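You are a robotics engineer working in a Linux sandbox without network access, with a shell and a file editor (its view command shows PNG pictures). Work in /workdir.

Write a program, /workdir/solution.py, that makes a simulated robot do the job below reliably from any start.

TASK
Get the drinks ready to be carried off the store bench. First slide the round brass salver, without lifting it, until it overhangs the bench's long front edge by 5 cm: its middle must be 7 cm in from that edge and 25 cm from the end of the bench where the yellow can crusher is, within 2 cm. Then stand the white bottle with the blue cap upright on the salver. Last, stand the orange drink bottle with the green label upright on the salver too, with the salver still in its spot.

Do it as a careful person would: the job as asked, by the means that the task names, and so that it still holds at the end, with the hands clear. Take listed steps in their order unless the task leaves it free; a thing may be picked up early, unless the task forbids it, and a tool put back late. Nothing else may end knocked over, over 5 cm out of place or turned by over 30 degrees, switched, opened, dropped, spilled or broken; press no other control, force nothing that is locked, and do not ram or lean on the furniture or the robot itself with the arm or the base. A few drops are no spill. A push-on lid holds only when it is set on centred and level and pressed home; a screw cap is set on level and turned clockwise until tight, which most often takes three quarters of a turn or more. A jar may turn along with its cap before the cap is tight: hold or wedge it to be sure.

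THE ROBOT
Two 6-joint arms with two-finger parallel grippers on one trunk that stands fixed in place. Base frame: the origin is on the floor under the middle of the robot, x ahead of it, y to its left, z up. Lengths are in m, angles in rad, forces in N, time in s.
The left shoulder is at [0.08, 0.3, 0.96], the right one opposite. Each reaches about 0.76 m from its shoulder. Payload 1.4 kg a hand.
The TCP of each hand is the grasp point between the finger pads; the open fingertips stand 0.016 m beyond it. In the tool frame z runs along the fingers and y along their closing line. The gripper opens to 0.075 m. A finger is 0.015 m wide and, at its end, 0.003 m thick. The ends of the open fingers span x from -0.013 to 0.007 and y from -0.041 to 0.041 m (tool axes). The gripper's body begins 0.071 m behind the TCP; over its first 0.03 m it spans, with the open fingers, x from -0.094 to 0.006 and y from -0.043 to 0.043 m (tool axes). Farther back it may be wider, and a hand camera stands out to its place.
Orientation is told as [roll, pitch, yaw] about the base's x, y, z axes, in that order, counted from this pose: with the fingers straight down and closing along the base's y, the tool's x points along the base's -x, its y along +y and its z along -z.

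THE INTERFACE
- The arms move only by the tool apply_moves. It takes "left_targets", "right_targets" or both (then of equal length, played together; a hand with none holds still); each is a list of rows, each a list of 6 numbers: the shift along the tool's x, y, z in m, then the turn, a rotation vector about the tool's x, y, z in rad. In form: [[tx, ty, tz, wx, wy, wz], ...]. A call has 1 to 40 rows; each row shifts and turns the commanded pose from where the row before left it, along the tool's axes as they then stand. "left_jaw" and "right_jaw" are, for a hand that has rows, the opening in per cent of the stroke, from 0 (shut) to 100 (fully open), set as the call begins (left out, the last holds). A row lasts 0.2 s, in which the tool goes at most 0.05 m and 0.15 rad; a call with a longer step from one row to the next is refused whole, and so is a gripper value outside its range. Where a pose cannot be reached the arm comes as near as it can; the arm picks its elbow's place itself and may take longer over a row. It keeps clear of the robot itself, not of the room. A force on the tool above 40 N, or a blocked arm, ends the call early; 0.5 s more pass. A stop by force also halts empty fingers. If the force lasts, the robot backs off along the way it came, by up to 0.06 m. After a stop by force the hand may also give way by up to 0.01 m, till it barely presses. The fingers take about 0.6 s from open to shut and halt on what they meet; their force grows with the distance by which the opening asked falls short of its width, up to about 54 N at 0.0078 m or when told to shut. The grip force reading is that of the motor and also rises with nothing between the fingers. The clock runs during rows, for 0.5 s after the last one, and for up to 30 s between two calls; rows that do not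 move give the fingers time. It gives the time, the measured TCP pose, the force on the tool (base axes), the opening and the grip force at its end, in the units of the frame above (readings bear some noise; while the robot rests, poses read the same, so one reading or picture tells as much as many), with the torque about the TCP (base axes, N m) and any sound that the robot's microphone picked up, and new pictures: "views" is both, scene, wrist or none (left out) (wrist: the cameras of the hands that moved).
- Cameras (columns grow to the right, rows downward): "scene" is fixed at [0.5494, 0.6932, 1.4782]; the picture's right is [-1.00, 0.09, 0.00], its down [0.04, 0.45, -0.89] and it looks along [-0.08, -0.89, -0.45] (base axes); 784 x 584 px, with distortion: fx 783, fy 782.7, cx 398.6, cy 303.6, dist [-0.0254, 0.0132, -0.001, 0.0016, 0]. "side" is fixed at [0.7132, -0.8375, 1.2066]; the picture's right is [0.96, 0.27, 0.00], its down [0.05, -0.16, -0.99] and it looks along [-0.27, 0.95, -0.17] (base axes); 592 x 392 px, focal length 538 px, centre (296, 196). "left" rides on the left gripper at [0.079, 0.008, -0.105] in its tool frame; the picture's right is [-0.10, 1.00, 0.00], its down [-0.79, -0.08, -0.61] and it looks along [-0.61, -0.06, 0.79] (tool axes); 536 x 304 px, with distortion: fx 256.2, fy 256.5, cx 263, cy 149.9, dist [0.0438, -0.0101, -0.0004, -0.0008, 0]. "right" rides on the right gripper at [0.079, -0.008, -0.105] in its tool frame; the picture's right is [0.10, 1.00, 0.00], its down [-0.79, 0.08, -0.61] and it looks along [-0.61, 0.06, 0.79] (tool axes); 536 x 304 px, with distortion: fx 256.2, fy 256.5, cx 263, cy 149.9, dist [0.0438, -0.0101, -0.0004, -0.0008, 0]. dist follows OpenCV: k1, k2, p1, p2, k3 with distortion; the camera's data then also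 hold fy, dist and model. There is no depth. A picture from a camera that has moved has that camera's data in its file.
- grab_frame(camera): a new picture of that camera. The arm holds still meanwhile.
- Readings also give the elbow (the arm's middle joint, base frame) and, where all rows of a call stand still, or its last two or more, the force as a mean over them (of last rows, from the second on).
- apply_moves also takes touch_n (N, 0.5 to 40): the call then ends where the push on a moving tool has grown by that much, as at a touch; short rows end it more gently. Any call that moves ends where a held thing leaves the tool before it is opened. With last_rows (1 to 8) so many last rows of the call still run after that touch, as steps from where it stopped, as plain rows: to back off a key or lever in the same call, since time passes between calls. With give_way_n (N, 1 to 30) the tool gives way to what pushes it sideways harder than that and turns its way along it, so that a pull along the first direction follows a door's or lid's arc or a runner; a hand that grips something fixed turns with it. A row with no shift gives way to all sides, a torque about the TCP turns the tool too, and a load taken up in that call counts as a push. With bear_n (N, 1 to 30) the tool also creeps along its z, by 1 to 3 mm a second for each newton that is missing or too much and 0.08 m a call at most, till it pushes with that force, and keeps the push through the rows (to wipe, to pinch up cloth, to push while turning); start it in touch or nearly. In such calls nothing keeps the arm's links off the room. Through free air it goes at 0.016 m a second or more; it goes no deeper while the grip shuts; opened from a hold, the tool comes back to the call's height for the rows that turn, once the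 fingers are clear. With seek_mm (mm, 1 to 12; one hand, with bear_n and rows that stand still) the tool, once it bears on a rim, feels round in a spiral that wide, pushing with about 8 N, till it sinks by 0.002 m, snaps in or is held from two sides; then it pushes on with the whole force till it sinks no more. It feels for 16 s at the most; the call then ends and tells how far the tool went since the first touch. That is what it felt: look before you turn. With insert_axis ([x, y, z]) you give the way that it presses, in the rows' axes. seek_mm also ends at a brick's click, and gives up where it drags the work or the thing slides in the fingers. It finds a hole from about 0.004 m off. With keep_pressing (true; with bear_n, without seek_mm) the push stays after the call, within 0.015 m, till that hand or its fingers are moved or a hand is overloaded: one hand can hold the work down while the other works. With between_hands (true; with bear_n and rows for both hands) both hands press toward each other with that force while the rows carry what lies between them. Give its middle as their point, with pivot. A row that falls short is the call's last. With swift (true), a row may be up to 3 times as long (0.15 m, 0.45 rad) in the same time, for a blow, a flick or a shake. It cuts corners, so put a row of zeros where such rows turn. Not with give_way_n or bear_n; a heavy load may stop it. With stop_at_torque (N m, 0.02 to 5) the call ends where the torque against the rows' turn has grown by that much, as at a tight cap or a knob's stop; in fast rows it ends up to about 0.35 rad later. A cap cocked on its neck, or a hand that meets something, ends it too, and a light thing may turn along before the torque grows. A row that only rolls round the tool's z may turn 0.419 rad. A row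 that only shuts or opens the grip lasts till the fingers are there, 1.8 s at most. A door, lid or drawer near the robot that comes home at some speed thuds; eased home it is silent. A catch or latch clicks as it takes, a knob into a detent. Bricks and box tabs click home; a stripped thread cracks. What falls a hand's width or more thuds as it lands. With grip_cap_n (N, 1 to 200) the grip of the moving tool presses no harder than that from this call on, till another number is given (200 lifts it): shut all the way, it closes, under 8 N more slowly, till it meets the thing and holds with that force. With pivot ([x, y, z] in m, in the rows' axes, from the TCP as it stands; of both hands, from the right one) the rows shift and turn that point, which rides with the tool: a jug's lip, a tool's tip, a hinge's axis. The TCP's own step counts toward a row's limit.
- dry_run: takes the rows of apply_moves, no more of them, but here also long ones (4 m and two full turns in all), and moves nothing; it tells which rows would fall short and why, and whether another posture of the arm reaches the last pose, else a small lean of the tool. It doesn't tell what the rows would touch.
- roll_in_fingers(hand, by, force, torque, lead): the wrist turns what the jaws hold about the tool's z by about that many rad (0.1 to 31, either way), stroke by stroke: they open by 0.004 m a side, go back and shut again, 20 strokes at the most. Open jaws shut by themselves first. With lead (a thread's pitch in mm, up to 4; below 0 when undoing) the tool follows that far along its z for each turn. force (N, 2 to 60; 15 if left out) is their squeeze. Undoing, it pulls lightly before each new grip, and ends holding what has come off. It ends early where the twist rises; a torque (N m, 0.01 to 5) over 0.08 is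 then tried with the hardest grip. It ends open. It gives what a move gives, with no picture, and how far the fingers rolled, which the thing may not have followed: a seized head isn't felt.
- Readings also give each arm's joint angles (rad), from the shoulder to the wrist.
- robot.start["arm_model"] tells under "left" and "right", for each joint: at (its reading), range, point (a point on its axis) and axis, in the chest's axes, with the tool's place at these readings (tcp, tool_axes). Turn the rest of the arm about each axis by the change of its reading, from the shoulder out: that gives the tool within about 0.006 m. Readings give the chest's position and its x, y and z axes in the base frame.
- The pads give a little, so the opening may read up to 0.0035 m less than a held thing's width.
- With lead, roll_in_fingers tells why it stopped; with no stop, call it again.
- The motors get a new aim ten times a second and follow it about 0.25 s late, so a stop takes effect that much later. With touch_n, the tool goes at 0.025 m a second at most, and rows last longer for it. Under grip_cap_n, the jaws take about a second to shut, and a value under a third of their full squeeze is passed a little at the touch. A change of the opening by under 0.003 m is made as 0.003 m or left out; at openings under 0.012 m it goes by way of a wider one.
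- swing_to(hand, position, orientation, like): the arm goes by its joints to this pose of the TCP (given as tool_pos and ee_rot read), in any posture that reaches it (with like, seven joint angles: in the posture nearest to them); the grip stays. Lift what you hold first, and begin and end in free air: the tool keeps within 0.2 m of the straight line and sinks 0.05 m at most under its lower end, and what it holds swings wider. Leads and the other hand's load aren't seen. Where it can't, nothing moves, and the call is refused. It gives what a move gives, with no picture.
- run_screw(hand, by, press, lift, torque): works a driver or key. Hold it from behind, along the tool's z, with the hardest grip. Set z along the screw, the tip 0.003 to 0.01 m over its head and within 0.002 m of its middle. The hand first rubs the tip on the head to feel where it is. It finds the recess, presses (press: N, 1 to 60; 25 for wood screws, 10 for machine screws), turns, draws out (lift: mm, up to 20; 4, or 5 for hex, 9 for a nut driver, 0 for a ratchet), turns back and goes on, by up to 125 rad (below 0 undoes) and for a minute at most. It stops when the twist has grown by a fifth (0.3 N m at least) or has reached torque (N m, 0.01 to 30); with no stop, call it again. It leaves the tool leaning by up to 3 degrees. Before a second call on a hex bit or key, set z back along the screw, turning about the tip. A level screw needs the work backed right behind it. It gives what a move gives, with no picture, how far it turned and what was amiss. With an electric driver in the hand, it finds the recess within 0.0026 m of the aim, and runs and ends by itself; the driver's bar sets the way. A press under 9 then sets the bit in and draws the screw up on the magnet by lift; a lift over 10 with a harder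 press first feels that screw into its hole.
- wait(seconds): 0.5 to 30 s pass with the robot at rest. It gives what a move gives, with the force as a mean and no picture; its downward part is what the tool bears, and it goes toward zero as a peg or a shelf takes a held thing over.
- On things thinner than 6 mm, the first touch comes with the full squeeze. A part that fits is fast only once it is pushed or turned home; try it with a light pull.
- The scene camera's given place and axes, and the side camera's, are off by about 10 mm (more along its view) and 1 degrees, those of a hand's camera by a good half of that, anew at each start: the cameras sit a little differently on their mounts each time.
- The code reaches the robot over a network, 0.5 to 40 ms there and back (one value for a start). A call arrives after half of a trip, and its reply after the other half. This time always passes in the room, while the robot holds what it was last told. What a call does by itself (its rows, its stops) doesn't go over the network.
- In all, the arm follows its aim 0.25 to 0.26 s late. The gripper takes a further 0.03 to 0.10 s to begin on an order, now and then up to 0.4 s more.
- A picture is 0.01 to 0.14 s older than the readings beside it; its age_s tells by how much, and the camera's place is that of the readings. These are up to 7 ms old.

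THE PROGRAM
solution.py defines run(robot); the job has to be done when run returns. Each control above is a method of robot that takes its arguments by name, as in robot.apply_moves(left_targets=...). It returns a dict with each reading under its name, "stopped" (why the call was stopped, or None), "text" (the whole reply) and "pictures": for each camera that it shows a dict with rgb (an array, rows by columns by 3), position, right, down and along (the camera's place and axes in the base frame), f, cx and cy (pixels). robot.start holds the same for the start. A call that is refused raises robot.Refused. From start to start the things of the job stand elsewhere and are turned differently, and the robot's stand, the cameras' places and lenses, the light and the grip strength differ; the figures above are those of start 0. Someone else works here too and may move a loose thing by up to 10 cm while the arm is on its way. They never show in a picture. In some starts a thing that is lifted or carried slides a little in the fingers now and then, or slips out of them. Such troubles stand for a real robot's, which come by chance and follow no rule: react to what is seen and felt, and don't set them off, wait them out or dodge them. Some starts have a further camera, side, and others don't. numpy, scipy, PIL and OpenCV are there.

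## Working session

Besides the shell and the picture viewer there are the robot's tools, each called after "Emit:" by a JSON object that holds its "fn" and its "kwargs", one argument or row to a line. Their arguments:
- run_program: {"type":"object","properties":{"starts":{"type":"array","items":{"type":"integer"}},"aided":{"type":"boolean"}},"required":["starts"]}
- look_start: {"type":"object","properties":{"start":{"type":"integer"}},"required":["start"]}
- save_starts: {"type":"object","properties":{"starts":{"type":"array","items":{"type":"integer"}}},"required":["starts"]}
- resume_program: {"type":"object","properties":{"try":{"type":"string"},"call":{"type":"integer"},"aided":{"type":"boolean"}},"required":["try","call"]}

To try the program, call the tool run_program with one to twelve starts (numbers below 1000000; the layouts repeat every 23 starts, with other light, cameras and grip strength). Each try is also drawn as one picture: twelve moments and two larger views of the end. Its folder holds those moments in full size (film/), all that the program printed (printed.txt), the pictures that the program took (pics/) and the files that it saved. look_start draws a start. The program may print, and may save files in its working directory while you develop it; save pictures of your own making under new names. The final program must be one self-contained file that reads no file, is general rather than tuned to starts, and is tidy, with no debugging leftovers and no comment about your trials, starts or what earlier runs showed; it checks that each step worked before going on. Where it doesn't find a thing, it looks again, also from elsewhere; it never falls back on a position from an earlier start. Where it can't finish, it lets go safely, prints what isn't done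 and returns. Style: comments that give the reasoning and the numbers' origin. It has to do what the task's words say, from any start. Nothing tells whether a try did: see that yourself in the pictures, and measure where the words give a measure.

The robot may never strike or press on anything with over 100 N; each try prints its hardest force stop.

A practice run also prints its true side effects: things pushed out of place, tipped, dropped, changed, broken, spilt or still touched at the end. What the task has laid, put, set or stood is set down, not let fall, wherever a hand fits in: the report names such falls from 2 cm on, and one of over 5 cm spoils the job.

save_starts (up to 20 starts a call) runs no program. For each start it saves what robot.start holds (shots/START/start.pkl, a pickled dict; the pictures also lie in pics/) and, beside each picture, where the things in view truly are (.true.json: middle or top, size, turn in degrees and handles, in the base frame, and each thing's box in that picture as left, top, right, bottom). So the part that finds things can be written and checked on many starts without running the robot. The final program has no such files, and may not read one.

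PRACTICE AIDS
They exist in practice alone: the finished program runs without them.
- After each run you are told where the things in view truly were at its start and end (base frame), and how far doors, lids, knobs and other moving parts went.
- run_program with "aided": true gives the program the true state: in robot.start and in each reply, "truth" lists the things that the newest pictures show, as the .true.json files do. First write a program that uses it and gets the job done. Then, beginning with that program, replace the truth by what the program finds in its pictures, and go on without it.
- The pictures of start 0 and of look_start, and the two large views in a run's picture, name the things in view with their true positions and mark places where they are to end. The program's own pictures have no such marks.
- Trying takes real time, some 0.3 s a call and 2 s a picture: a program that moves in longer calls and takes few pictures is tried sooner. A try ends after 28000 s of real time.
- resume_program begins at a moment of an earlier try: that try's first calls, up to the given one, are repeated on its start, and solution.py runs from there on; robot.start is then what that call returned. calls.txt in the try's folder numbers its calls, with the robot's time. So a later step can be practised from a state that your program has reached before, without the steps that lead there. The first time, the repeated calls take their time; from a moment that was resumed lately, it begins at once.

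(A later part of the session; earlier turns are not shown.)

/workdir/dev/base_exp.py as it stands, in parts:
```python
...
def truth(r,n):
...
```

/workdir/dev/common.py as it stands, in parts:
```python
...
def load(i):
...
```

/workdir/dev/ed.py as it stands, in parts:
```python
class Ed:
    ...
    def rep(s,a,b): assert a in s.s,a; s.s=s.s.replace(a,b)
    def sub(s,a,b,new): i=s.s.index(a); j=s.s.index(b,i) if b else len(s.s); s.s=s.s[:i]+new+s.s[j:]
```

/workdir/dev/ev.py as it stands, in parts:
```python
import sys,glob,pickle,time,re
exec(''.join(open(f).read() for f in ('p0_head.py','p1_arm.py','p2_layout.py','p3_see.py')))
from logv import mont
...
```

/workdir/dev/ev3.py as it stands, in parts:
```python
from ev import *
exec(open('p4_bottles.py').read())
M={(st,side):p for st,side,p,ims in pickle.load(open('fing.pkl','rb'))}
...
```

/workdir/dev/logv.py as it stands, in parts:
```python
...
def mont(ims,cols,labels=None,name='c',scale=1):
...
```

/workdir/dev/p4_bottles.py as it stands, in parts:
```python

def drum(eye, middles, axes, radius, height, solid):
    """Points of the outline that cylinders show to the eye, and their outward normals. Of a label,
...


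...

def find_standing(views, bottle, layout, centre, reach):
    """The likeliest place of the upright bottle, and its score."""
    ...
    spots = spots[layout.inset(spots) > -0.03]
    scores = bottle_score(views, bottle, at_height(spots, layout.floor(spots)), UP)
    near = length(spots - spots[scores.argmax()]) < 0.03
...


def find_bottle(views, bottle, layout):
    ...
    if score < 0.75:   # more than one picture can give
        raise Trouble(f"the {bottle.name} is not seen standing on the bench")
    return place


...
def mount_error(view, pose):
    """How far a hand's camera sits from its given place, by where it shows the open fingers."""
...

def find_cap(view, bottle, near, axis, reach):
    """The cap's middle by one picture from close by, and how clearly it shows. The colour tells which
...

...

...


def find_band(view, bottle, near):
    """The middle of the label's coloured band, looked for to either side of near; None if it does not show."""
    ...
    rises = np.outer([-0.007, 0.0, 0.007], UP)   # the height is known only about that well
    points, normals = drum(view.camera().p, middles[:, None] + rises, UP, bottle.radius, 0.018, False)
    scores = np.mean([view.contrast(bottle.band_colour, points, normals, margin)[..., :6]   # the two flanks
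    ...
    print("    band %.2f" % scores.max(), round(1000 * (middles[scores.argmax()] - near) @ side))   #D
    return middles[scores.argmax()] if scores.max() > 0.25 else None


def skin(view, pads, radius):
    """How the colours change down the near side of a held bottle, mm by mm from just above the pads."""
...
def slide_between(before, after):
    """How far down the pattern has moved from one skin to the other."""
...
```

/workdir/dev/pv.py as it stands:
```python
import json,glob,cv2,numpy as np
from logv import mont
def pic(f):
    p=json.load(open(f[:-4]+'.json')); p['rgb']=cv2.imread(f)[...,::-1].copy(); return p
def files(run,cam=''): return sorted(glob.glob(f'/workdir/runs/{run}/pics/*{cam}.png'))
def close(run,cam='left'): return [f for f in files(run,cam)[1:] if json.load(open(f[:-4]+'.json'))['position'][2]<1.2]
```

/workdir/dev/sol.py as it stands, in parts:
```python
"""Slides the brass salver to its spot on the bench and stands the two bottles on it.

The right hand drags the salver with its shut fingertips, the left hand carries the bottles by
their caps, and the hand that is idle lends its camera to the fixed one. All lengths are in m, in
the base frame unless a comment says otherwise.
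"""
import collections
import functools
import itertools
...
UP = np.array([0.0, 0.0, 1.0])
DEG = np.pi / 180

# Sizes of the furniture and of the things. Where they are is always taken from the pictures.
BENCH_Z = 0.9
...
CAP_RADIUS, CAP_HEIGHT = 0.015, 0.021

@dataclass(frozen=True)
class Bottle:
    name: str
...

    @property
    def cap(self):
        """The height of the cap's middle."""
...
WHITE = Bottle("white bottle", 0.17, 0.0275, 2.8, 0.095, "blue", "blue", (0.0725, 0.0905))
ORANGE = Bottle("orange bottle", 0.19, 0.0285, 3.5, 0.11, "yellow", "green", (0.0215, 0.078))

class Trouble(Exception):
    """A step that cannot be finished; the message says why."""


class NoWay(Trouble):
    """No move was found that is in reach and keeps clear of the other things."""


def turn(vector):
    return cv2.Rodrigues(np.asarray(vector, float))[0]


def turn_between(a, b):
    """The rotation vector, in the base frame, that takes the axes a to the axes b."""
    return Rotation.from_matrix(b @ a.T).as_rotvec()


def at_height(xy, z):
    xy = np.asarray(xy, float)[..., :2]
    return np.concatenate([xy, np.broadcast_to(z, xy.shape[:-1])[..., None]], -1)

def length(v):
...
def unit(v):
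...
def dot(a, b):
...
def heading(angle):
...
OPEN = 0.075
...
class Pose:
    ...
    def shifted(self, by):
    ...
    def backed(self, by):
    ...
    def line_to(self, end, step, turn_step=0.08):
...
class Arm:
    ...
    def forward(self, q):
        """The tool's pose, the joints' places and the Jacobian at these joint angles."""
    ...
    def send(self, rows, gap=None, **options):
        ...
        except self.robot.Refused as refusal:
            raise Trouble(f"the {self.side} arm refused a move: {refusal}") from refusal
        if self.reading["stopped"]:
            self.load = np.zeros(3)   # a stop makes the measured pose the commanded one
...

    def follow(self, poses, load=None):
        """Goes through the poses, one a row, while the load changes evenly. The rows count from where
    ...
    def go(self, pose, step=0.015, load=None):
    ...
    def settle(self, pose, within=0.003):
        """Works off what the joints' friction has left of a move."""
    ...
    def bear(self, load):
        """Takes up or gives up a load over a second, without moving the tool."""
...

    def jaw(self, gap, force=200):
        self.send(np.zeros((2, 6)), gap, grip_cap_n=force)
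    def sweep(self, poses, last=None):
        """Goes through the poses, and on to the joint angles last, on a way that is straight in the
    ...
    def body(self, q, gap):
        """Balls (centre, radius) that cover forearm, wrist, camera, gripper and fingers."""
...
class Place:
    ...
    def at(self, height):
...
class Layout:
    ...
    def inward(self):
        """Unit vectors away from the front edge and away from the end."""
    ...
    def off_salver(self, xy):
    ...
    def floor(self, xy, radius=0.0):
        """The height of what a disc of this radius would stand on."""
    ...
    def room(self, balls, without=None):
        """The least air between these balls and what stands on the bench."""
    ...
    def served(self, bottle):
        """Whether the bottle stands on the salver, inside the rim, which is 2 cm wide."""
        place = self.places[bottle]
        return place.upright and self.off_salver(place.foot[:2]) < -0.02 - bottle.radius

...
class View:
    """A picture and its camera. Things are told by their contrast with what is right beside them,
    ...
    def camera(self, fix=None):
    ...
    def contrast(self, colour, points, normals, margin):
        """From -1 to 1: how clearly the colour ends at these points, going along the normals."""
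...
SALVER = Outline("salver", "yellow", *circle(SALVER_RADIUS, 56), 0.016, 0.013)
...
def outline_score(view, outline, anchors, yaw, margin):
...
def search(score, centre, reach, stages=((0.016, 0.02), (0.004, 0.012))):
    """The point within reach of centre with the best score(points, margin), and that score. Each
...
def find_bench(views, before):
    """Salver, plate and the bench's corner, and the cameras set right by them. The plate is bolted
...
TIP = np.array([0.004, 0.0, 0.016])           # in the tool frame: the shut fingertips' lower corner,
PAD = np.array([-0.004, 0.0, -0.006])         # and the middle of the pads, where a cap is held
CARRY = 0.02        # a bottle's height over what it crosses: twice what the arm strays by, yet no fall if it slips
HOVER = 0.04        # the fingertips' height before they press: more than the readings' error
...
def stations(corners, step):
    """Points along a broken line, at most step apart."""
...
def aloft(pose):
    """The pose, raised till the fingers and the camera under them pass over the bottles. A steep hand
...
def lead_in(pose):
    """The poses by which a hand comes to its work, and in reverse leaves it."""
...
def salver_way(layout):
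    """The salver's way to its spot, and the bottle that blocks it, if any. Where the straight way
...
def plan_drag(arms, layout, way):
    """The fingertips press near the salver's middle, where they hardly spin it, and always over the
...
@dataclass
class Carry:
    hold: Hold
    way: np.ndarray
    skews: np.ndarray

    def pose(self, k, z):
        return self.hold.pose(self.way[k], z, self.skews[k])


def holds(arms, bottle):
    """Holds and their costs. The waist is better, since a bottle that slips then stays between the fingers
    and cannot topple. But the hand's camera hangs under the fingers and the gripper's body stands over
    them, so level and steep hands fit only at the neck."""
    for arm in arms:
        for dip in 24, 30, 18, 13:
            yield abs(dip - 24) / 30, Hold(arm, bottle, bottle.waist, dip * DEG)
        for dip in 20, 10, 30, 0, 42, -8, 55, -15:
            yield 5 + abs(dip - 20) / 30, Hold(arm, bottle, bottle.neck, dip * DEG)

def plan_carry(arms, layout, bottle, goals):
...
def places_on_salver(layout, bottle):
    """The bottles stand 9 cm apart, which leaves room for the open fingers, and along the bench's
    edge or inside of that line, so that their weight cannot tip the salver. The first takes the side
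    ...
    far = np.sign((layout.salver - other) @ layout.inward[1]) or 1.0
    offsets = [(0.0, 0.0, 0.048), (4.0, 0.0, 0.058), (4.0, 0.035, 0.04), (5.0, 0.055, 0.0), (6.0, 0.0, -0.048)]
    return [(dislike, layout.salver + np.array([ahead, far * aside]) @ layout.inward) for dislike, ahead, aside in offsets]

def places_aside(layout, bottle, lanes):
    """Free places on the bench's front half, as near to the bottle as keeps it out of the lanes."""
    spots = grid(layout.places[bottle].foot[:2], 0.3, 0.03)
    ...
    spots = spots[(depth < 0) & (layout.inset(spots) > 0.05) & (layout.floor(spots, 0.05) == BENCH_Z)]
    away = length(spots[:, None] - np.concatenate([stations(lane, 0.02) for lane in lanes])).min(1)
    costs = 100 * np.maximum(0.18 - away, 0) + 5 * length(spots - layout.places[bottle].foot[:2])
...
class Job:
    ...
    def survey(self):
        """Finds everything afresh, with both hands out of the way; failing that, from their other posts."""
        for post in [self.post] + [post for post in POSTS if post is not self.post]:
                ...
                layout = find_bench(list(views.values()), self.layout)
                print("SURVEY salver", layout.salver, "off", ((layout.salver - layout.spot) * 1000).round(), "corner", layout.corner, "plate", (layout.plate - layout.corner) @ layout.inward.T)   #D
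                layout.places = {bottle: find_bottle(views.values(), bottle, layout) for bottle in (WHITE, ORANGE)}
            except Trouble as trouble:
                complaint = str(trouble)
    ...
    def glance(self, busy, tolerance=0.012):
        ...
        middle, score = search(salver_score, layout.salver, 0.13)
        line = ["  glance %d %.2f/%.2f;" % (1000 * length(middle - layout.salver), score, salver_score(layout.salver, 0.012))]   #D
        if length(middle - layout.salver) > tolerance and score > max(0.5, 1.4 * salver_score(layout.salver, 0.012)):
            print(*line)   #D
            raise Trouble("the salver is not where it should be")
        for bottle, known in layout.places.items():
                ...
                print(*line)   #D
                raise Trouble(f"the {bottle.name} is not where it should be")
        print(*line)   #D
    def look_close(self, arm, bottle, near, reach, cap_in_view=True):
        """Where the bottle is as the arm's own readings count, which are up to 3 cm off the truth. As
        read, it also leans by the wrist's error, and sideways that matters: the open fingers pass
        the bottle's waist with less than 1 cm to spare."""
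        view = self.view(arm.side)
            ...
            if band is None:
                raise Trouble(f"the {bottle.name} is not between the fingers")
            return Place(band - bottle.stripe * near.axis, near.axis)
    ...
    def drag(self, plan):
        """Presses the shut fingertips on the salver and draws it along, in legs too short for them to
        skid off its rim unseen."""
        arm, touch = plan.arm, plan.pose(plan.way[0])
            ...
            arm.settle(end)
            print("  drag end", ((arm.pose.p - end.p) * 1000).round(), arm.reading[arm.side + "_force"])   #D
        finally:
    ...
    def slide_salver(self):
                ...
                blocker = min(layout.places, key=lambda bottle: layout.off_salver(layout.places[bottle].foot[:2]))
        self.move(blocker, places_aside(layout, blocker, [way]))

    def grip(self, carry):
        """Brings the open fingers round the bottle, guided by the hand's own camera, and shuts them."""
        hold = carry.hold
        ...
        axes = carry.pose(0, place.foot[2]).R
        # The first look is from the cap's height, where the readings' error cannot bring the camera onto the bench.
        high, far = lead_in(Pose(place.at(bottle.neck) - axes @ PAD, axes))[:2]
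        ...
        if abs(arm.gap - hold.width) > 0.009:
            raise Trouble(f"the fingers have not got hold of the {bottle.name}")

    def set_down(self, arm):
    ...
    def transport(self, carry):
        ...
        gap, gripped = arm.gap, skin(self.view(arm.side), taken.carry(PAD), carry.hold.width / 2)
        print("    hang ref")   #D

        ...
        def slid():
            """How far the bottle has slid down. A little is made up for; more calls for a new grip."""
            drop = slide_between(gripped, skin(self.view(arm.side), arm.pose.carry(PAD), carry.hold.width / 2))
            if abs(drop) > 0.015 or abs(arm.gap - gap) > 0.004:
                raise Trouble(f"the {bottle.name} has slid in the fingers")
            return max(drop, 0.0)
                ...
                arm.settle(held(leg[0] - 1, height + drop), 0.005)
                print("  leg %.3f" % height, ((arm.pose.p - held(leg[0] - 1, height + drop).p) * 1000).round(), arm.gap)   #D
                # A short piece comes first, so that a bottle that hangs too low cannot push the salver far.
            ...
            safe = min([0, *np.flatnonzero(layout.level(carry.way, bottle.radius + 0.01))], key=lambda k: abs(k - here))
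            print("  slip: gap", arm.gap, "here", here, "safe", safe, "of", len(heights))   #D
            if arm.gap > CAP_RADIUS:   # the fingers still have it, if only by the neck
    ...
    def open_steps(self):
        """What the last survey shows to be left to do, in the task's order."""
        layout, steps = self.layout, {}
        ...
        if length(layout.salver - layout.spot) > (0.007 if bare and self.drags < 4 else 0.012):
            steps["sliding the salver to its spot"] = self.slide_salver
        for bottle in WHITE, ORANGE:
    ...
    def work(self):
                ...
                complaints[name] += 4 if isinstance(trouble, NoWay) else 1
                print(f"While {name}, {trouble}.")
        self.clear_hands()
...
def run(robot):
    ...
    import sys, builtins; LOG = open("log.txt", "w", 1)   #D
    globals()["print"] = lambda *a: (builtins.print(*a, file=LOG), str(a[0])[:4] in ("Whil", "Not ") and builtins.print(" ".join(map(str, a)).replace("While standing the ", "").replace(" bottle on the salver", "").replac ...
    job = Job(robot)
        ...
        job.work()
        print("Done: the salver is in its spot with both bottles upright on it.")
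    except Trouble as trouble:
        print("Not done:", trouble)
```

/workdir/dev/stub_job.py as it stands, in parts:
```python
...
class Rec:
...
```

```bash
cd /workdir/dev && python3 - <<'EOF'
import pickle,numpy as np
from truth import CORNER
for i in range(23):
    s=pickle.load(open(f'/workdir/shots/{i}/start.pkl','rb'))
    print(i,CORNER[i],np.round(s['left_tool_pos'],2),np.round(s['right_tool_pos'],2),np.round(s['chest position'],2),end='\n' if i%2 else ' | ')
EOF
```

```text
0 (0.39, 0.2) [0.4  0.3  0.88] [ 0.3  -0.3   0.88] [0.   0.   0.96] | 1 (0.39, 0.3) [0.31 0.3  0.89] [ 0.3  -0.3   0.88] [0.   0.   0.96]
2 (0.39, 0.35) [0.3  0.25 0.88] [ 0.31 -0.3   0.89] [-0.    0.    0.96] | 3 (0.39, 0.25) [0.3  0.3  0.89] [ 0.3  -0.3   0.88] [-0.   -0.    0.96]
4 (0.44, 0.25) [0.4  0.3  0.88] [ 0.4  -0.3   0.88] [-0.    0.    0.96] | 5 (0.44, 0.3) [0.4  0.3  0.89] [ 0.39 -0.3   0.89] [-0.   -0.    0.96]
6 (0.39, 0.25) [0.31 0.3  0.88] [ 0.31 -0.3   0.88] [ 0.   -0.    0.96] | 7 (0.39, 0.3) [0.31 0.3  0.88] [ 0.3  -0.3   0.88] [ 0.   -0.    0.96]
8 (0.34, 0.3) [0.31 0.3  0.88] [ 0.31 -0.3   0.88] [-0.   -0.    0.96] | 9 (0.39, 0.25) [0.4  0.3  0.89] [ 0.31 -0.3   0.88] [0.   0.   0.96]
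10 (0.39, 0.3) [0.31 0.3  0.89] [ 0.31 -0.3   0.88] [-0.    0.    0.96] | 11 (0.39, 0.3) [0.31 0.3  0.89] [ 0.31 -0.3   0.88] [ 0.   -0.    0.96]
12 (0.39, 0.25) [0.4  0.3  0.88] [ 0.31 -0.3   0.88] [ 0.   -0.    0.96] | 13 (0.39, 0.3) [0.3  0.3  0.89] [ 0.31 -0.3   0.88] [ 0.   -0.    0.96]
14 (0.34, 0.3) [0.38 0.41 0.89] [ 0.31 -0.3   0.88] [0.   0.   0.96] | 15 (0.39, 0.35) [0.31 0.3  0.88] [ 0.31 -0.3   0.88] [-0.   -0.    0.96]
16 (0.39, 0.3) [0.31 0.3  0.89] [ 0.31 -0.3   0.88] [0.   0.   0.96] | 17 (0.44, 0.15) [0.4  0.3  0.89] [ 0.4  -0.3   0.88] [0.   0.   0.96]
18 (0.34, 0.3) [0.38 0.41 0.89] [ 0.31 -0.3   0.88] [ 0.   -0.    0.96] | 19 (0.39, 0.3) [0.31 0.3  0.89] [ 0.31 -0.3   0.88] [-0.    0.    0.96]
20 (0.39, 0.2) [0.4  0.3  0.89] [ 0.31 -0.3   0.88] [0.   0.   0.96] | 21 (0.39, 0.25) [0.4  0.3  0.89] [ 0.31 -0.3   0.88] [ 0.   -0.    0.96]
22 (0.34, 0.3) [0.31 0.3  0.89] [ 0.31 -0.3   0.88] [-0.    0.    0.96] | 
```

```bash
cd /workdir/dev && cat > /tmp/t.py <<'EOF'
import sys; sys.path.insert(0,'/workdir/dev')
from tplan import *
lay=mk(8); lay.salver=lay.spot; lay.places={WHITE:Place(at_height(lay.spot-[0,.05],.918),UP),ORANGE:Place(at_height(lay.spot+[0,.05],.918),UP)}
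for post in POSTS:
    for a in arms:
        q=np.array(post[a.side]); b=a.body(q,OPEN); print(a.side,a.forward(q)[0].p,'room %.3f'%lay.room(b),'lowest %.3f'%(b[:,2]-b[:,3]).min())
for p0 in POSTS:
  for p1 in POSTS:
    if p0 is not p1: print([round(min((lambda b:(b[:,2]-b[:,3]).min())(a.body(q,OPEN)) for q in np.linspace(p0[a.side],p1[a.side],20)),3).item() for a in arms],end=' ')
EOF
python3 /tmp/t.py
```

```text
right [ 0.262 -0.218  1.345] room 0.342 lowest 1.158
left [0.272 0.348 1.284] room 0.306 lowest 1.150
right [ 0.116 -0.149  1.28 ] room 0.352 lowest 1.082
left [0.187 0.353 1.232] room 0.330 lowest 1.082
right [ 0.126 -0.214  1.143] room 0.329 lowest 1.086
left [0.255 0.275 1.355] room 0.309 lowest 1.151
[1.082, 1.082] [1.086, 1.15] [1.082, 1.082] [1.082, 1.082] [1.086, 1.15] [1.082, 1.082] 
```

```bash
cd /workdir/dev && sed -n 103,118p ../runs/015_start23/log.txt; python3 -c "
from pv import *
import os
fs=[f for f in files('015_start23','left') if 188<int(os.path.basename(f)[:3])<206]
mont([pic(f)['rgb'] for f in fs[:4]],2,[f[-14:] for f in fs[:4]],scale=1.0)"; cat ../runs/01[3456]*/log.txt | grep "^  cap\|glance" | python3 -c "
import sys,re,numpy as np
F=[];N=[];prev=''
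for l in sys.stdin:
    if 'cap' in l: (F if 'glance' in prev else N).append(list(map(float,re.findall(r'-?\d+\.?\d*',l))))
    prev=l
for A in map(np.array,(F,N)): print(len(A),A.mean(0).round(2),A.std(0).round(2),A.min(0),A.max(0), np.sort(np.linalg.norm(A[:,:3],axis=1))[-8:].round(), np.sort(A[:,3])[:8])"; cat ../runs/01[3456]*/log.txt | grep -B1 "^    band" | grep -A1 miss | grep band | awk '{print $2}' | sort -n | head -5 | tr '\n' ' '
```

```text
  glance 8 1.31/1.15; 1 1.11/1.11; 0 1.66/1.66;
  glance 8 1.31/1.15; 1 1.10/1.10; 0 1.64/1.64;
  cap [16. -3. -5.] 0.96
    band 0.00 -16
  cap [ 17. -15.   9.] 0.71
    band 0.49 5
    miss [-18.  -4.  17.]
  cap [-22.  16.  -9.] 0.78
    band 0.55 0
    miss [ 20.  -0. -21.]
  cap [-3.  3. -0.] 0.73
    band 0.41 -3
    miss [ 1.  3. -3.]
    band 0.55 0
    miss [ 1. -0.  0.]
  gap 0.053
86 [-0.79 -1.31  3.3   0.97] [ 8.17  7.27 13.58  0.03] [-22.   -17.   -23.     0.86] [20. 17. 31.  1.] [26. 27. 28. 28. 33. 33. 34. 40.] [0.86 0.89 0.89 0.89 0.91 0.92 0.92 0.92]
107 [ 0.45 -0.12  0.23  0.88] [6.   3.31 2.2  0.09] [-22.   -15.    -9.     0.68] [23.   16.    9.    0.99] [10. 11. 11. 14. 17. 24. 24. 29.] [0.68 0.7  0.71 0.71 0.71 0.72 0.72 0.73]
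0.31 0.32 0.33 0.33 0.34 
```

View /workdir/pics/c.jpg

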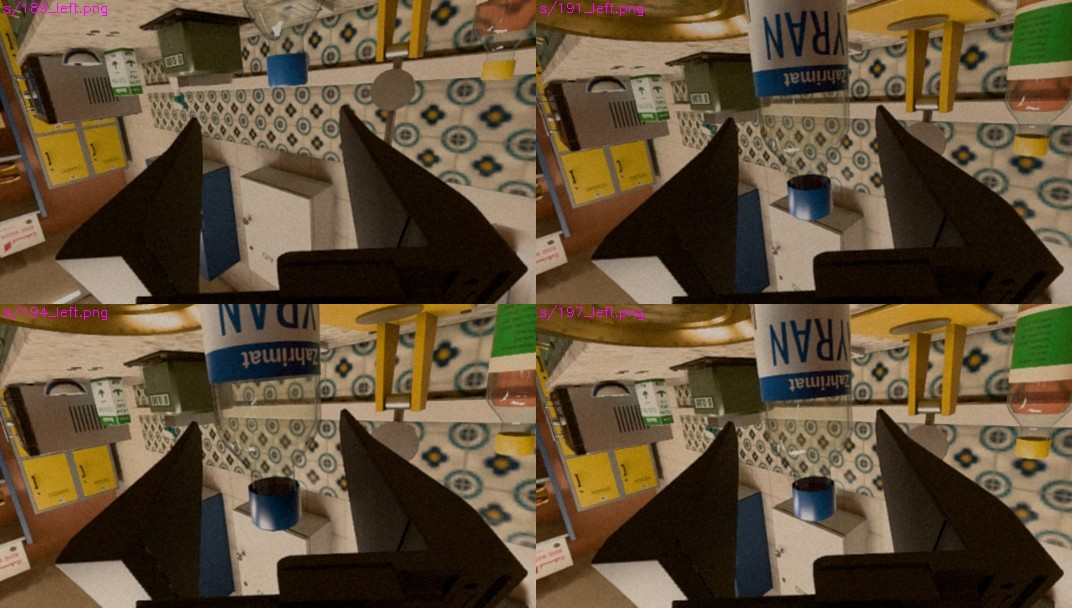

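```bash
cd /workdir/dev && cat > /tmp/e.py <<'EOF'
import sys; sys.path.insert(0,'/workdir/dev')
from ed import Ed
with Ed('p4_bottles.py') as e:
    e.sub('def find_cap','def find_band','''def find_cap(view, bottle, near, reach):
    """The cap's middle by one picture from close by, and how clearly it shows. The colour tells which
    thing it is, but fades toward the shaded sides. The size, and with it the distance, is therefore
    taken from the light that the cap swallows."""
    rough, score = search(lambda middles, margin: cap_score(view, bottle.cap_colour, middles, margin),
                          near, reach, ((0.006, 0.006),))
    lacking = {"blue": "no red", "yellow": "no blue"}[bottle.cap_colour]
    ray = unit(rough - view.camera().p)
    across = unit(np.cross(ray, UP))
    axes = np.array([across, np.cross(ray, across), 7 * ray])   # the picture changes least along the ray

    def outline(shifts, margin):
        middles = rough + shifts @ axes
        # A highlight can pass for the cap's edge; of two like fits, the one at the expected distance wins.
        surprise = ((middles - near) @ ray / reach) ** 2
        return cap_score(view, lacking, middles, margin) + 0.15 * (
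            cap_score(view, bottle.cap_colour, middles, margin) - surprise)

    shift, _ = search(outline, np.zeros(3), 0.009, ((0.001, 0.0016), (0.0003, 0.001)))
    return rough + shift @ axes, score


''')
    e.sub('def drum','def find_standing','''def drum(eye, middles, radius, height, solid):
    """Points of the outline that upright cylinders show to the eye, and their outward normals: three
    on each flank, then four on each end. Of a label, which is not solid, only the near half counts."""
    middles = middles[..., None, :]
    ray = unit(middles - eye)
    side = unit(np.cross(ray, UP))
    away = np.cross(UP, side)
    along = np.outer([-0.3, 0.0, 0.3], height * UP)
    points = [middles + sign * radius * side + along for sign in (-1, 1)]
    normals = [np.repeat(sign * side, len(along), -2) for sign in (-1, 1)]
    cos, sin = heading(np.linspace(40, 140, 4) * DEG).T[..., None]
    for outward in -UP, UP:
        end = middles + height / 2 * outward
        bulge = np.where(solid & (dot(eye - end, outward) > 0), away, -away)
        points.append(end + radius * (cos * side + sin * bulge))
        normal = unit(np.cross(cos * bulge - sin * side, ray))
        normals.append(normal * np.sign(dot(normal, outward)))
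    return np.concatenate(points, -2), np.concatenate(normals, -2)


def cap_score(view, colour, middles, margin):
    return view.contrast(colour, *drum(view.camera().p, middles, CAP_RADIUS, CAP_HEIGHT, True), margin).mean(-1)


def bottle_score(views, bottle, feet):
    """About 0.6 for each picture that shows the bottle standing at such a place. Cap and band are
    multiplied, as other things have one of their colours, but nothing else has both."""
    low, high = bottle.band
    cap = band = 0.0
    for view in views:
        outline = drum(view.camera().p, feet + (low + high) / 2 * UP, bottle.radius, high - low, False)
        band += view.contrast(bottle.band_colour, *outline, 0.008).mean(-1)
        cap += cap_score(view, bottle.cap_colour, feet + bottle.cap * UP, 0.008)
    return np.sqrt(np.maximum(cap, 0) * np.maximum(band, 0))


''')
    e.rep('at_height(spots, layout.floor(spots)), UP)','at_height(spots, layout.floor(spots)))')
    e.rep('middles[:, None] + rises, UP, bottle.radius','middles[:, None] + rises, bottle.radius')
    e.rep('scores.max() > 0.25 else','scores.max() > 0.2 else')
with Ed('p0_head.py') as e:
    e.sub('"""Slides','import functools','''"""Slides the brass salver to its spot on the bench and stands the two bottles on it.

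The program surveys the bench with the fixed camera and both hands' cameras, does the first step
that is still open, and surveys again, till a survey shows all three steps done. The salver is
dragged with the shut fingertips; a bottle is gripped from the side, guided by the hand's own camera.
Lengths are in m and places in the base frame, unless a comment says otherwise.
"""
''')
    e.sub('class Trouble','def turn(','''class Trouble(Exception):
    """A step that cannot be finished; the message says why."""
    cost = 1   # how much of the job's patience it uses up


class Moved(Trouble):
    """A thing is not where the last survey has it."""


class Blocked(Trouble):
    """An arm has met something, which must not happen often."""
    cost = 8


class NoWay(Trouble):
    """No move is in reach and keeps clear of the other things. Another survey seldom changes that."""
    cost = 8


''')
with Ed('p1_arm.py') as e:
    e.sub('''        if self.reading["stopped"]:''','    def follow','''        stop = self.reading["stopped"]
        if stop:
            self.load = np.zeros(3)   # a stop makes the measured pose the commanded one
        if stop and gap is None:      # of a move of the fingers alone, their gap tells enough
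            kind = Trouble if "left the tool" in stop else Blocked
            raise kind(f"the {self.side} arm was {stop.split(';')[0]}")

''')
    e.rep('raise Trouble(f"the {self.side} arm refused','raise NoWay(f"the {self.side} arm refused')
EOF
python3 /tmp/e.py; cat > p6_job.py <<'EOF'
# ---------------------------------------------------------------------------------- the job

# Joint angles at which a hand is drawn back, 30 cm clear of the bottles, and its camera looks over the
# work. The first pair is the usual one, the others are for looking from elsewhere.
POSTS = [{"left": [-0.18, -0.5, 1.22, 1.47, 1.38, -1.88], "right": [1.0, -0.43, 1.07, 1.48, 2.15, -1.9]},
         {"left": [0.41, -0.9, 1.57, 1.48, 1.93, -1.45], "right": [0.0, -0.9, 1.57, 1.48, 0.74, 1.9]},
         {"left": [0.72, -0.49, 1.04, 1.48, 2.02, -1.9], "right": [0.74, -0.88, 1.72, 1.48, 1.55, 0.37]}]
PRESS = 10.0    # N on the salver. The pads grip brass better than brass grips the bench, so it follows them.
PATIENCE = 24   # each attempt at a step uses up 1, or what its trouble costs


class Job:
    def __init__(self, robot):
        self.robot = robot
        self.arms = [Arm(robot, "right"), Arm(robot, "left")]
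        self.post = POSTS[0]
        self.layout = None
        self.fixes = {}        # the cameras' corrections from the last survey
        self.sightings = {WHITE: [], ORANGE: []}   # where a glance has seen a bottle unexpectedly
        self.slipped = set()   # bottles that were lifted but not set down as planned
        self.drags = 0
        self.steps = {"sliding the salver to its spot": self.slide_salver,
                      "standing the white bottle on the salver": functools.partial(self.serve, WHITE),
                      "standing the orange bottle on the salver": functools.partial(self.serve, ORANGE)}

    # Looking

    def view(self, camera, fix=None):
        return View(self.robot.grab_frame(camera=camera)["pictures"][camera], camera == "scene", fix)

    def survey(self):
        """Finds everything afresh, with both hands out of the way; failing that, from their other posts."""
        for post in [self.post] + [post for post in POSTS if post is not self.post]:
            if post is not self.post:
                self.post = post
                for arm in self.arms:
                    self.take_post(arm)
            views = {camera: self.view(camera) for camera in ("scene", "left", "right")}
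            try:
                layout = find_bench(list(views.values()), self.layout)
                print("SURVEY salver", layout.salver, "off", ((layout.salver - layout.spot) * 1000).round(), "corner", layout.corner, "plate", (layout.plate - layout.corner) @ layout.inward.T)   #D
                layout.places = {bottle: find_bottle(views.values(), bottle, layout) for bottle in (WHITE, ORANGE)}
            except Unseen as trouble:
                complaint = str(trouble)
                print("  survey:", complaint)   #D
                continue
            self.layout, self.fixes = layout, {camera: view.fix for camera, view in views.items()}
            return
        raise Unseen(complaint)

    def glance(self, busy, tolerance=0.012, carried=None):
        """Makes sure that salver and bottles are where the layout has them, by the cameras that have stood
        still since the survey. The busy arm may hide a thing, so it counts as moved only if it shows
        clearly, and clearly better, somewhere else. The search is a little wider than a colleague's 10 cm."""
        layout = self.layout
        views = [self.view(camera, fix) for camera, fix in self.fixes.items() if camera != busy.side]

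        def salver_score(middles, margin):
            return sum(outline_score(view, SALVER, middles, layout.yaw, margin) for view in views)

        middle, score = search(salver_score, layout.salver, 0.13)
        line = ["  glance %d %.2f/%.2f;" % (1000 * length(middle - layout.salver), score, salver_score(layout.salver, 0.012))]   #D
        if length(middle - layout.salver) > tolerance and score > max(0.5, 1.4 * salver_score(layout.salver, 0.012)):
            print(*line)   #D
            raise Moved("the salver is not where it should be")
        for bottle, known in layout.places.items():
            if bottle is not carried:
                place, score = find_standing(views, bottle, layout, known.foot[:2], 0.12)
                line += ["%d %.2f/%.2f;" % (1000 * length(place.foot - known.foot), score, bottle_score(views, bottle, known.foot))]   #D
                # One camera alone puts a bottle up to 2 cm off. What a survey has looked into is no news.
                news = length(place.foot - [known.foot, *self.sightings[bottle]]).min() > 0.025
                if news and score > max(0.5, 1.4 * bottle_score(views, bottle, known.foot)):
                    self.sightings[bottle].append(place.foot)
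                    print(*line)   #D
                    raise Moved(f"the {bottle.name} is not where it should be")
        print(*line)   #D

    def look_close(self, arm, bottle, near, reach, cap_in_view=True):
        """Where the bottle is as the arm's own readings count, which are up to 3 cm off the truth. As
        read, it also leans by the wrist's error, and sideways that matters: the open fingers pass
        the bottle's waist with less than 1 cm to spare."""
        view = self.view(arm.side)
        view.fix[:3] = mount_error(view, arm.pose)
        if not cap_in_view:
            band = find_band(view, bottle, near.at(bottle.stripe))
            if band is None:
                raise Moved(f"the {bottle.name} is not between the fingers")
            return Place(band - bottle.stripe * near.axis, near.axis)
        cap, score = find_cap(view, bottle, near.at(bottle.cap), reach)
        print("  cap", ((cap - near.at(bottle.cap)) * 1000).round(), "%.2f" % score)   #D
        if score < 0.55 or length(cap - near.at(bottle.cap)) > 1.3 * reach:   # over half of its outline has to show
            raise Moved(f"the {bottle.name}'s cap is not where it should be")
        band = find_band(view, bottle, cap - (bottle.cap - bottle.stripe) * UP)
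        axis = UP if band is None else unit(cap - band)
        return Place(cap - bottle.cap * axis, axis)

    # Getting out of the way

    def take_post(self, arm, *by_way_of):
        arm.sweep(by_way_of, self.post[arm.side])
        if arm.gap < OPEN - 0.005:
            arm.jaw(OPEN)   # the camera looks between the fingers

    def raise_hands(self):
        """The hands begin about level with the bench's top and close to it: back first, then up."""
        for arm in self.arms:
            back = Pose(np.r_[0.27, arm.pose.p[1], max(arm.pose.p[2], BENCH_Z)], arm.pose.R)
            arm.follow(arm.pose.line_to(back, 0.03) + back.line_to(back.shifted([-0.02, 0, 0.1]), 0.03))
            self.take_post(arm)

    def clear_hands(self):
        """A hand that has been at work backs out by its fingers' length, rises and returns to its post."""
        for arm in self.arms:
            if length(arm.pose.p - arm.forward(np.array(self.post[arm.side]))[0].p) > 0.06:
                arm.go(arm.pose.backed(0.08), 0.012)
                self.take_post(arm, aloft(arm.pose.backed(0.03)))

    # The salver

    def drag(self, plan):
        """Presses the shut fingertips on the salver and draws it along, in legs too short for them to
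        skid off its rim unseen."""
        arm, touch = plan.arm, plan.pose(plan.way[0])
        arm.jaw(0.0)
        arm.sweep(lead_in(touch.shifted(HOVER * UP)))
        self.glance(arm)
        try:
            arm.go(touch.shifted(-0.008 * UP), 0.006)   # the press takes the soft arm down by up to 4 cm more
            arm.bear(PRESS * UP)
            self.glance(arm)
            self.drags += 1
            tip = arm.pose.carry(TIP)
            print("  touch", ((tip - touch.carry(TIP)) * 1000).round())   #D
            for a, b in zip(plan.way, plan.way[1:]):
                along = unit(b - a)
                arm.bear(PRESS * np.r_[-0.45 * along, 1])   # about the friction of metal on a smooth top
                end = plan.pose(tip[:2] + b - plan.way[0] + 0.006 * along, tip[2])   # the wrist has some 6 mm of play
                arm.go(end, 0.008)
                self.layout.salver = self.layout.salver + b - a
                self.glance(arm, 0.035)
            arm.settle(end)
            print("  drag end", ((arm.pose.p - end.p) * 1000).round(), arm.reading[arm.side + "_force"])   #D
        finally:
            arm.bear(np.zeros(3))
            arm.go(arm.pose.shifted(HOVER * UP))

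    def slide_salver(self):
        """Drags the salver, or first puts a bottle aside that is in its way or in the hand's."""
        layout = self.layout
        way, blocker = salver_way(layout)
        if not blocker:
            try:
                self.drag(plan_drag(self.arms, layout, way))
                return
            except NoWay:
                blocker = min(layout.places, key=lambda bottle: layout.off_salver(layout.places[bottle].foot[:2]))
        self.move(blocker, places_aside(layout, blocker, [way]))

    # The bottles

    def grip(self, carry):
        """Brings the open fingers round the bottle, guided by the hand's own camera, and shuts them."""
        hold = carry.hold
        arm, bottle = hold.arm, hold.bottle
        place = self.layout.places[bottle]
        axes = carry.pose(0, place.foot[2]).R
        # The first look is from the cap's height, where the readings' error cannot bring the camera onto the bench.
        high, far = lead_in(Pose(place.at(bottle.neck) - axes @ PAD, axes))[:2]
        arm.sweep([high])
        self.glance(arm)
        arm.go(far, 0.02)
        self.glance(arm)
        place = self.look_close(arm, bottle, place, 0.048)
        # It lines up just short of the bottle, then goes in. Each pose is checked, as friction leaves some error.
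        for short, allowed in (0.055, np.array([0.01, 0.004, 0.015])), (0.0, np.array([0.006, 0.004, 0.007])):
            cap_in_view = short > 0 or hold.height == bottle.neck   # at the waist, the gripper's body hides it
            for _ in range(4):
                goal = Pose(place.at(hold.height) - axes @ PAD, axes).backed(short)
                arm.go(goal, 0.01)
                arm.settle(goal)
                place = self.look_close(arm, bottle, place, 0.024, cap_in_view)
                miss = np.abs((place.at(hold.height) - arm.pose.backed(-short).carry(PAD)) @ axes)
                print("    miss", (miss * 1000).round())   #D
                if np.all(miss < allowed):
                    break
            if np.any(miss > 2 * allowed):
                raise Trouble(f"the hand does not line up with the {bottle.name}")
        arm.jaw(0.0, force=10)   # slowly at first, so that the finger that touches first does not topple it
        arm.jaw(0.0)
        print("  gap", arm.gap)   #D
        if abs(arm.gap - hold.width) > 0.009:   # the pads give by up to 3.5 mm, and the neck is thinner than the cap
            raise Trouble(f"the fingers have not got hold of the {bottle.name}")

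    def transport(self, carry):
        """Lifts the gripped bottle, takes it along the way and lowers it there."""
        layout, hold = self.layout, carry.hold
        arm, bottle = hold.arm, hold.bottle
        gap, gripped = arm.gap, skin(self.view(arm.side), arm.pose.carry(PAD), hold.width / 2)
        print("    hang ref")   #D

        def sag():
            """How far the bottle has slid down. A little is made up for; more calls for a new grip."""
            slide = slide_between(gripped, skin(self.view(arm.side), arm.pose.carry(PAD), hold.width / 2))
            if abs(slide) > 0.015 or abs(arm.gap - gap) > 0.004:
                raise Trouble(f"the {bottle.name} has slid in the fingers")
            return max(slide, 0.0)

        # It rises only where it has to, 3 cm before a rim.
        heights = np.maximum.accumulate(layout.floor(carry.way, bottle.radius + 0.03)) + CARRY
        slid = 0.0
        arm.bear(-bottle.weight * UP)
        for height, leg in itertools.groupby(range(1, len(heights)), key=heights.__getitem__):
            leg = list(leg)
            arm.go(carry.pose(leg[0] - 1, height + slid), 0.007)
            arm.settle(carry.pose(leg[0] - 1, height + slid), 0.005)
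            print("  leg %.3f" % height, ((arm.pose.p - carry.pose(leg[0] - 1, height + slid).p) * 1000).round(), arm.gap)   #D
            slid = sag()
            # The first piece is 6 cm, so that a bottle that has come to hang too low cannot push the salver far.
            for piece in filter(None, (leg[:4], leg[4:])):
                arm.follow([carry.pose(k, height + slid) for k in piece])
                print("   end", ((arm.pose.p - carry.pose(piece[-1], height + slid).p) * 1000).round(), arm.gap)   #D
                slid = sag()
        self.glance(arm, 0.025, bottle)
        arm.go(carry.pose(-1, layout.floor(carry.way[-1]) + slid - 0.006), 0.005)   # the hand trails by some 6 mm
        arm.set_down()
        print("  down", ((arm.pose.p - carry.pose(-1, layout.floor(carry.way[-1])).p) * 1000).round())   #D

    def abandon(self, carry, all_the_way):
        """Ends a carry that has gone wrong. If the fingers still have the bottle, if only by the neck,
        they take it back along the way, at least as far as its whole bottom finds a level floor."""
        arm, bottle = carry.hold.arm, carry.hold.bottle
        arm.jaw(0.0)
        way = [carry.pose(k, BENCH_Z) for k in range(len(carry.way))]
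        here = np.argmin([length((pose.p - arm.pose.p)[:2]) for pose in way])
        level = np.flatnonzero(self.layout.level(carry.way[:here + 1], bottle.radius + 0.01))
        safe = 0 if all_the_way else max(level, default=0)
        print("  slip: gap", arm.gap, "here", here, "safe", safe, "of", len(way))   #D
        if arm.gap < CAP_RADIUS:
            return
        if safe < here:
            lift = arm.pose.p + CARRY * UP - way[here].p
            arm.go(way[here].shifted(lift), 0.005, -bottle.weight * UP)
            arm.follow([pose.shifted(lift) for pose in reversed(way[safe:here])])
            arm.go(arm.pose.shifted(-CARRY * UP), 0.005)
        arm.set_down()

    def move(self, bottle, goals):
        """Stands the bottle on the best of these places."""
        carry = plan_carry(self.arms, self.layout, bottle, goals)
        arm = carry.hold.arm
        try:
            self.grip(carry)
            carry.anchor(arm.pose, self.layout.places[bottle].foot[2])
            self.slipped.add(bottle)
            try:
                self.transport(carry)
            except Trouble as trouble:
                self.abandon(carry, isinstance(trouble, Moved))
                raise
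            self.slipped.remove(bottle)
        finally:
            arm.load = np.zeros(3)
            arm.jaw(OPEN)

    def serve(self, bottle):
        """Stands the bottle on the salver, or first shifts the other one, if that is in the way: between
        the arms and this one, or between either and the salver."""
        layout, other = self.layout, ORANGE if bottle is WHITE else WHITE
        try:
            self.move(bottle, places_on_salver(layout, bottle))
        except NoWay:
            if layout.served(other):
                self.move(other, places_on_salver(layout, other))
                return
            xy = layout.places[bottle].foot[:2]
            foot = min((arm.foot for arm in self.arms), key=lambda foot: length(foot - xy))
            self.move(other, places_aside(layout, other, [(foot, xy, layout.salver, foot)]))

    # The whole

    def open_steps(self):
        """What the last survey shows to be left to do, in the task's order."""
        layout = self.layout
        if layout is None:
            return list(self.steps)
        served = [layout.served(bottle) and bottle not in self.slipped for bottle in (WHITE, ORANGE)]
        # The task allows 2 cm, of which the survey's own error takes up to 8 mm. While the salver is
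        # bare, a second or third drag costs little.
        allowed = 0.007 if self.drags < 3 and not any(map(layout.served, layout.places)) else 0.012
        done = [length(layout.salver - layout.spot) <= allowed, *served]
        return [name for name, is_done in zip(self.steps, done) if not is_done]

    def work(self):
        self.raise_hands()
        self.survey()
        patience = PATIENCE
        while self.open_steps() and patience > 0:
            name = self.open_steps()[0]
            print("STEP", name, round(max(arm.reading["time"] for arm in self.arms)))   #D
            try:
                self.steps[name]()
                patience -= 1
            except Trouble as trouble:
                print(f"While {name}, {trouble}.")
                patience -= trouble.cost
            self.clear_hands()
            self.survey()


def run(robot):
    np.set_printoptions(precision=3, suppress=True, linewidth=200)   #D
    import sys, builtins; LOG = open("log.txt", "w", 1)   #D
    globals()["print"] = lambda *a: (builtins.print(*a, file=LOG), str(a[0])[:4] in ("Whil", "Not ", "Stop") and builtins.print(" ".join(map(str, a)).replace("While standing the ", "").replace(" bottle on the salver", "").replace("the left arm was stopped in", "")[:110]))   #D
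    job = Job(robot)
    try:
        job.work()
    except (Trouble, robot.Refused) as trouble:
        print(f"Stopping, as {trouble}.")
    if job.open_steps():
        print("Not done: " + "; ".join(job.open_steps()) + ".")
    else:
        print("Done: the salver is in its spot with both bottles upright on it.")
EOF
cat > /tmp/e.py <<'EOF'
import sys; sys.path.insert(0,'/workdir/dev')
from ed import Ed
with Ed('p6_job.py') as e:
    e.rep('except Unseen as','except Trouble as'); e.rep('raise Unseen(','raise Trouble(')
    e.rep('places_aside(layout, blocker, [way])','places_aside(layout, blocker, way)')
    e.rep('[(foot, xy, layout.salver, foot)]','[foot, xy, layout.salver, foot]')
    e.rep('''            foot = min((arm.foot for arm in self.arms), key=lambda foot: length(foot - xy))''','''            foot = min(self.arms, key=lambda arm: length(arm.foot - xy)).foot''')
with Ed('p1_arm.py') as e:
    e.rep('''    def jaw(self''','''    def set_down(self):
        """Lets the held thing's weight go and leans on it a little. Unsupported, it would pull the soft
        arm down by 2 cm each time; so once the hand sinks by much less, the thing stands."""
        for _ in range(5):
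            before = self.pose
            self.go(before.shifted(-0.003 * UP), 0.0007, 0.5 * UP)
            print("  sank", round(1000 * (before.p[2] - self.pose.p[2])), self.gap)   #D
            if before.p[2] - self.pose.p[2] < 0.008:
                return

    def jaw(self''')
    e.rep('raise NoWay(f"the {self.side} arm refused','raise Blocked(f"the {self.side} arm refused')
with Ed('p5_plan.py') as e:
    e.sub('@dataclass\nclass Carry','def holds','''class Carry:
    """A bottle's way over the bench, in stations, with the fingers' skew at each."""

    def __init__(self, hold, way, skews):
        self.hold, self.way, self.skews = hold, way, skews
        self.shift, self.twist = np.zeros(3), np.eye(3)

    def pose(self, k, z):
        pose = self.hold.pose(self.way[k], z, self.skews[k])
        return Pose(pose.p + self.shift, pose.R @ self.twist)

    def anchor(self, gripping, z):
        """The grip on the bottle, while it still stands at height z, tells how the readings differ from the plan."""
        planned = self.hold.pose(self.way[0], z, self.skews[0])
        self.shift, self.twist = gripping.p - planned.p, planned.R.T @ gripping.R


''')
    e.rep('def places_aside(layout, bottle, lanes):','def places_aside(layout, bottle, lane):')
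    e.rep('as keeps it out of the lanes."""','as keeps it out of the lane, a broken line."""')
    e.rep('np.concatenate([stations(lane, 0.02) for lane in lanes])','stations(lane, 0.02)')
    e.rep('stand 9 cm apart','stand 10 cm apart')
    e.rep('[(0.0, 0.0, 0.048), (4.0, 0.0, 0.058), (4.0, 0.035, 0.04), (5.0, 0.055, 0.0), (6.0, 0.0, -0.048)]','[(0.0, 0.0, 0.05), (2.0, 0.0, 0.058), (4.0, 0.035, 0.04), (5.0, 0.055, 0.0), (6.0, 0.0, -0.05)]')
with Ed('p2_layout.py') as e:
    e.sub('    @property\n    def upright','    def at(','')
    e.rep('''        place = self.places[bottle]
        return place.upright and self.off_salver(place.foot[:2])''','''        return self.off_salver(self.places[bottle].foot[:2])''')
with Ed('p0_head.py') as e:
    e.rep('"""An arm has met something, which must not happen often."""','"""An arm has met something or would not move. That must not be tried often."""')
EOF
python3 /tmp/e.py && ./build.sh && python3 -m pyflakes sol.py 2>&1 | head; cat > /tmp/t.py <<'EOF'
import sys; sys.path.insert(0,'/workdir/dev')
from pv import *
from sol import *
np.set_printoptions(precision=3,suppress=True)
V=[View(pic(f'/workdir/runs/015_start23/pics/{n}_left.png'),False) for n in (189,191,194,197)]
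c,s=find_cap(V[0],WHITE,np.array([.44,-.05,1.06]),0.048); print(c,s)
for v in V[1:]: print(find_cap(v,WHITE,c,0.024))
EOF
python3 /tmp/t.py
```

```text
1259 ../solution.py
python3.13: No module named pyflakes
[ 0.446 -0.042  1.049] 0.9577604
(array([ 0.444, -0.042,  1.05 ]), np.float32(0.71409935))
(array([ 0.441, -0.042,  1.051]), np.float32(0.6969658))
(array([ 0.44 , -0.041,  1.05 ]), np.float32(0.72725296))
```

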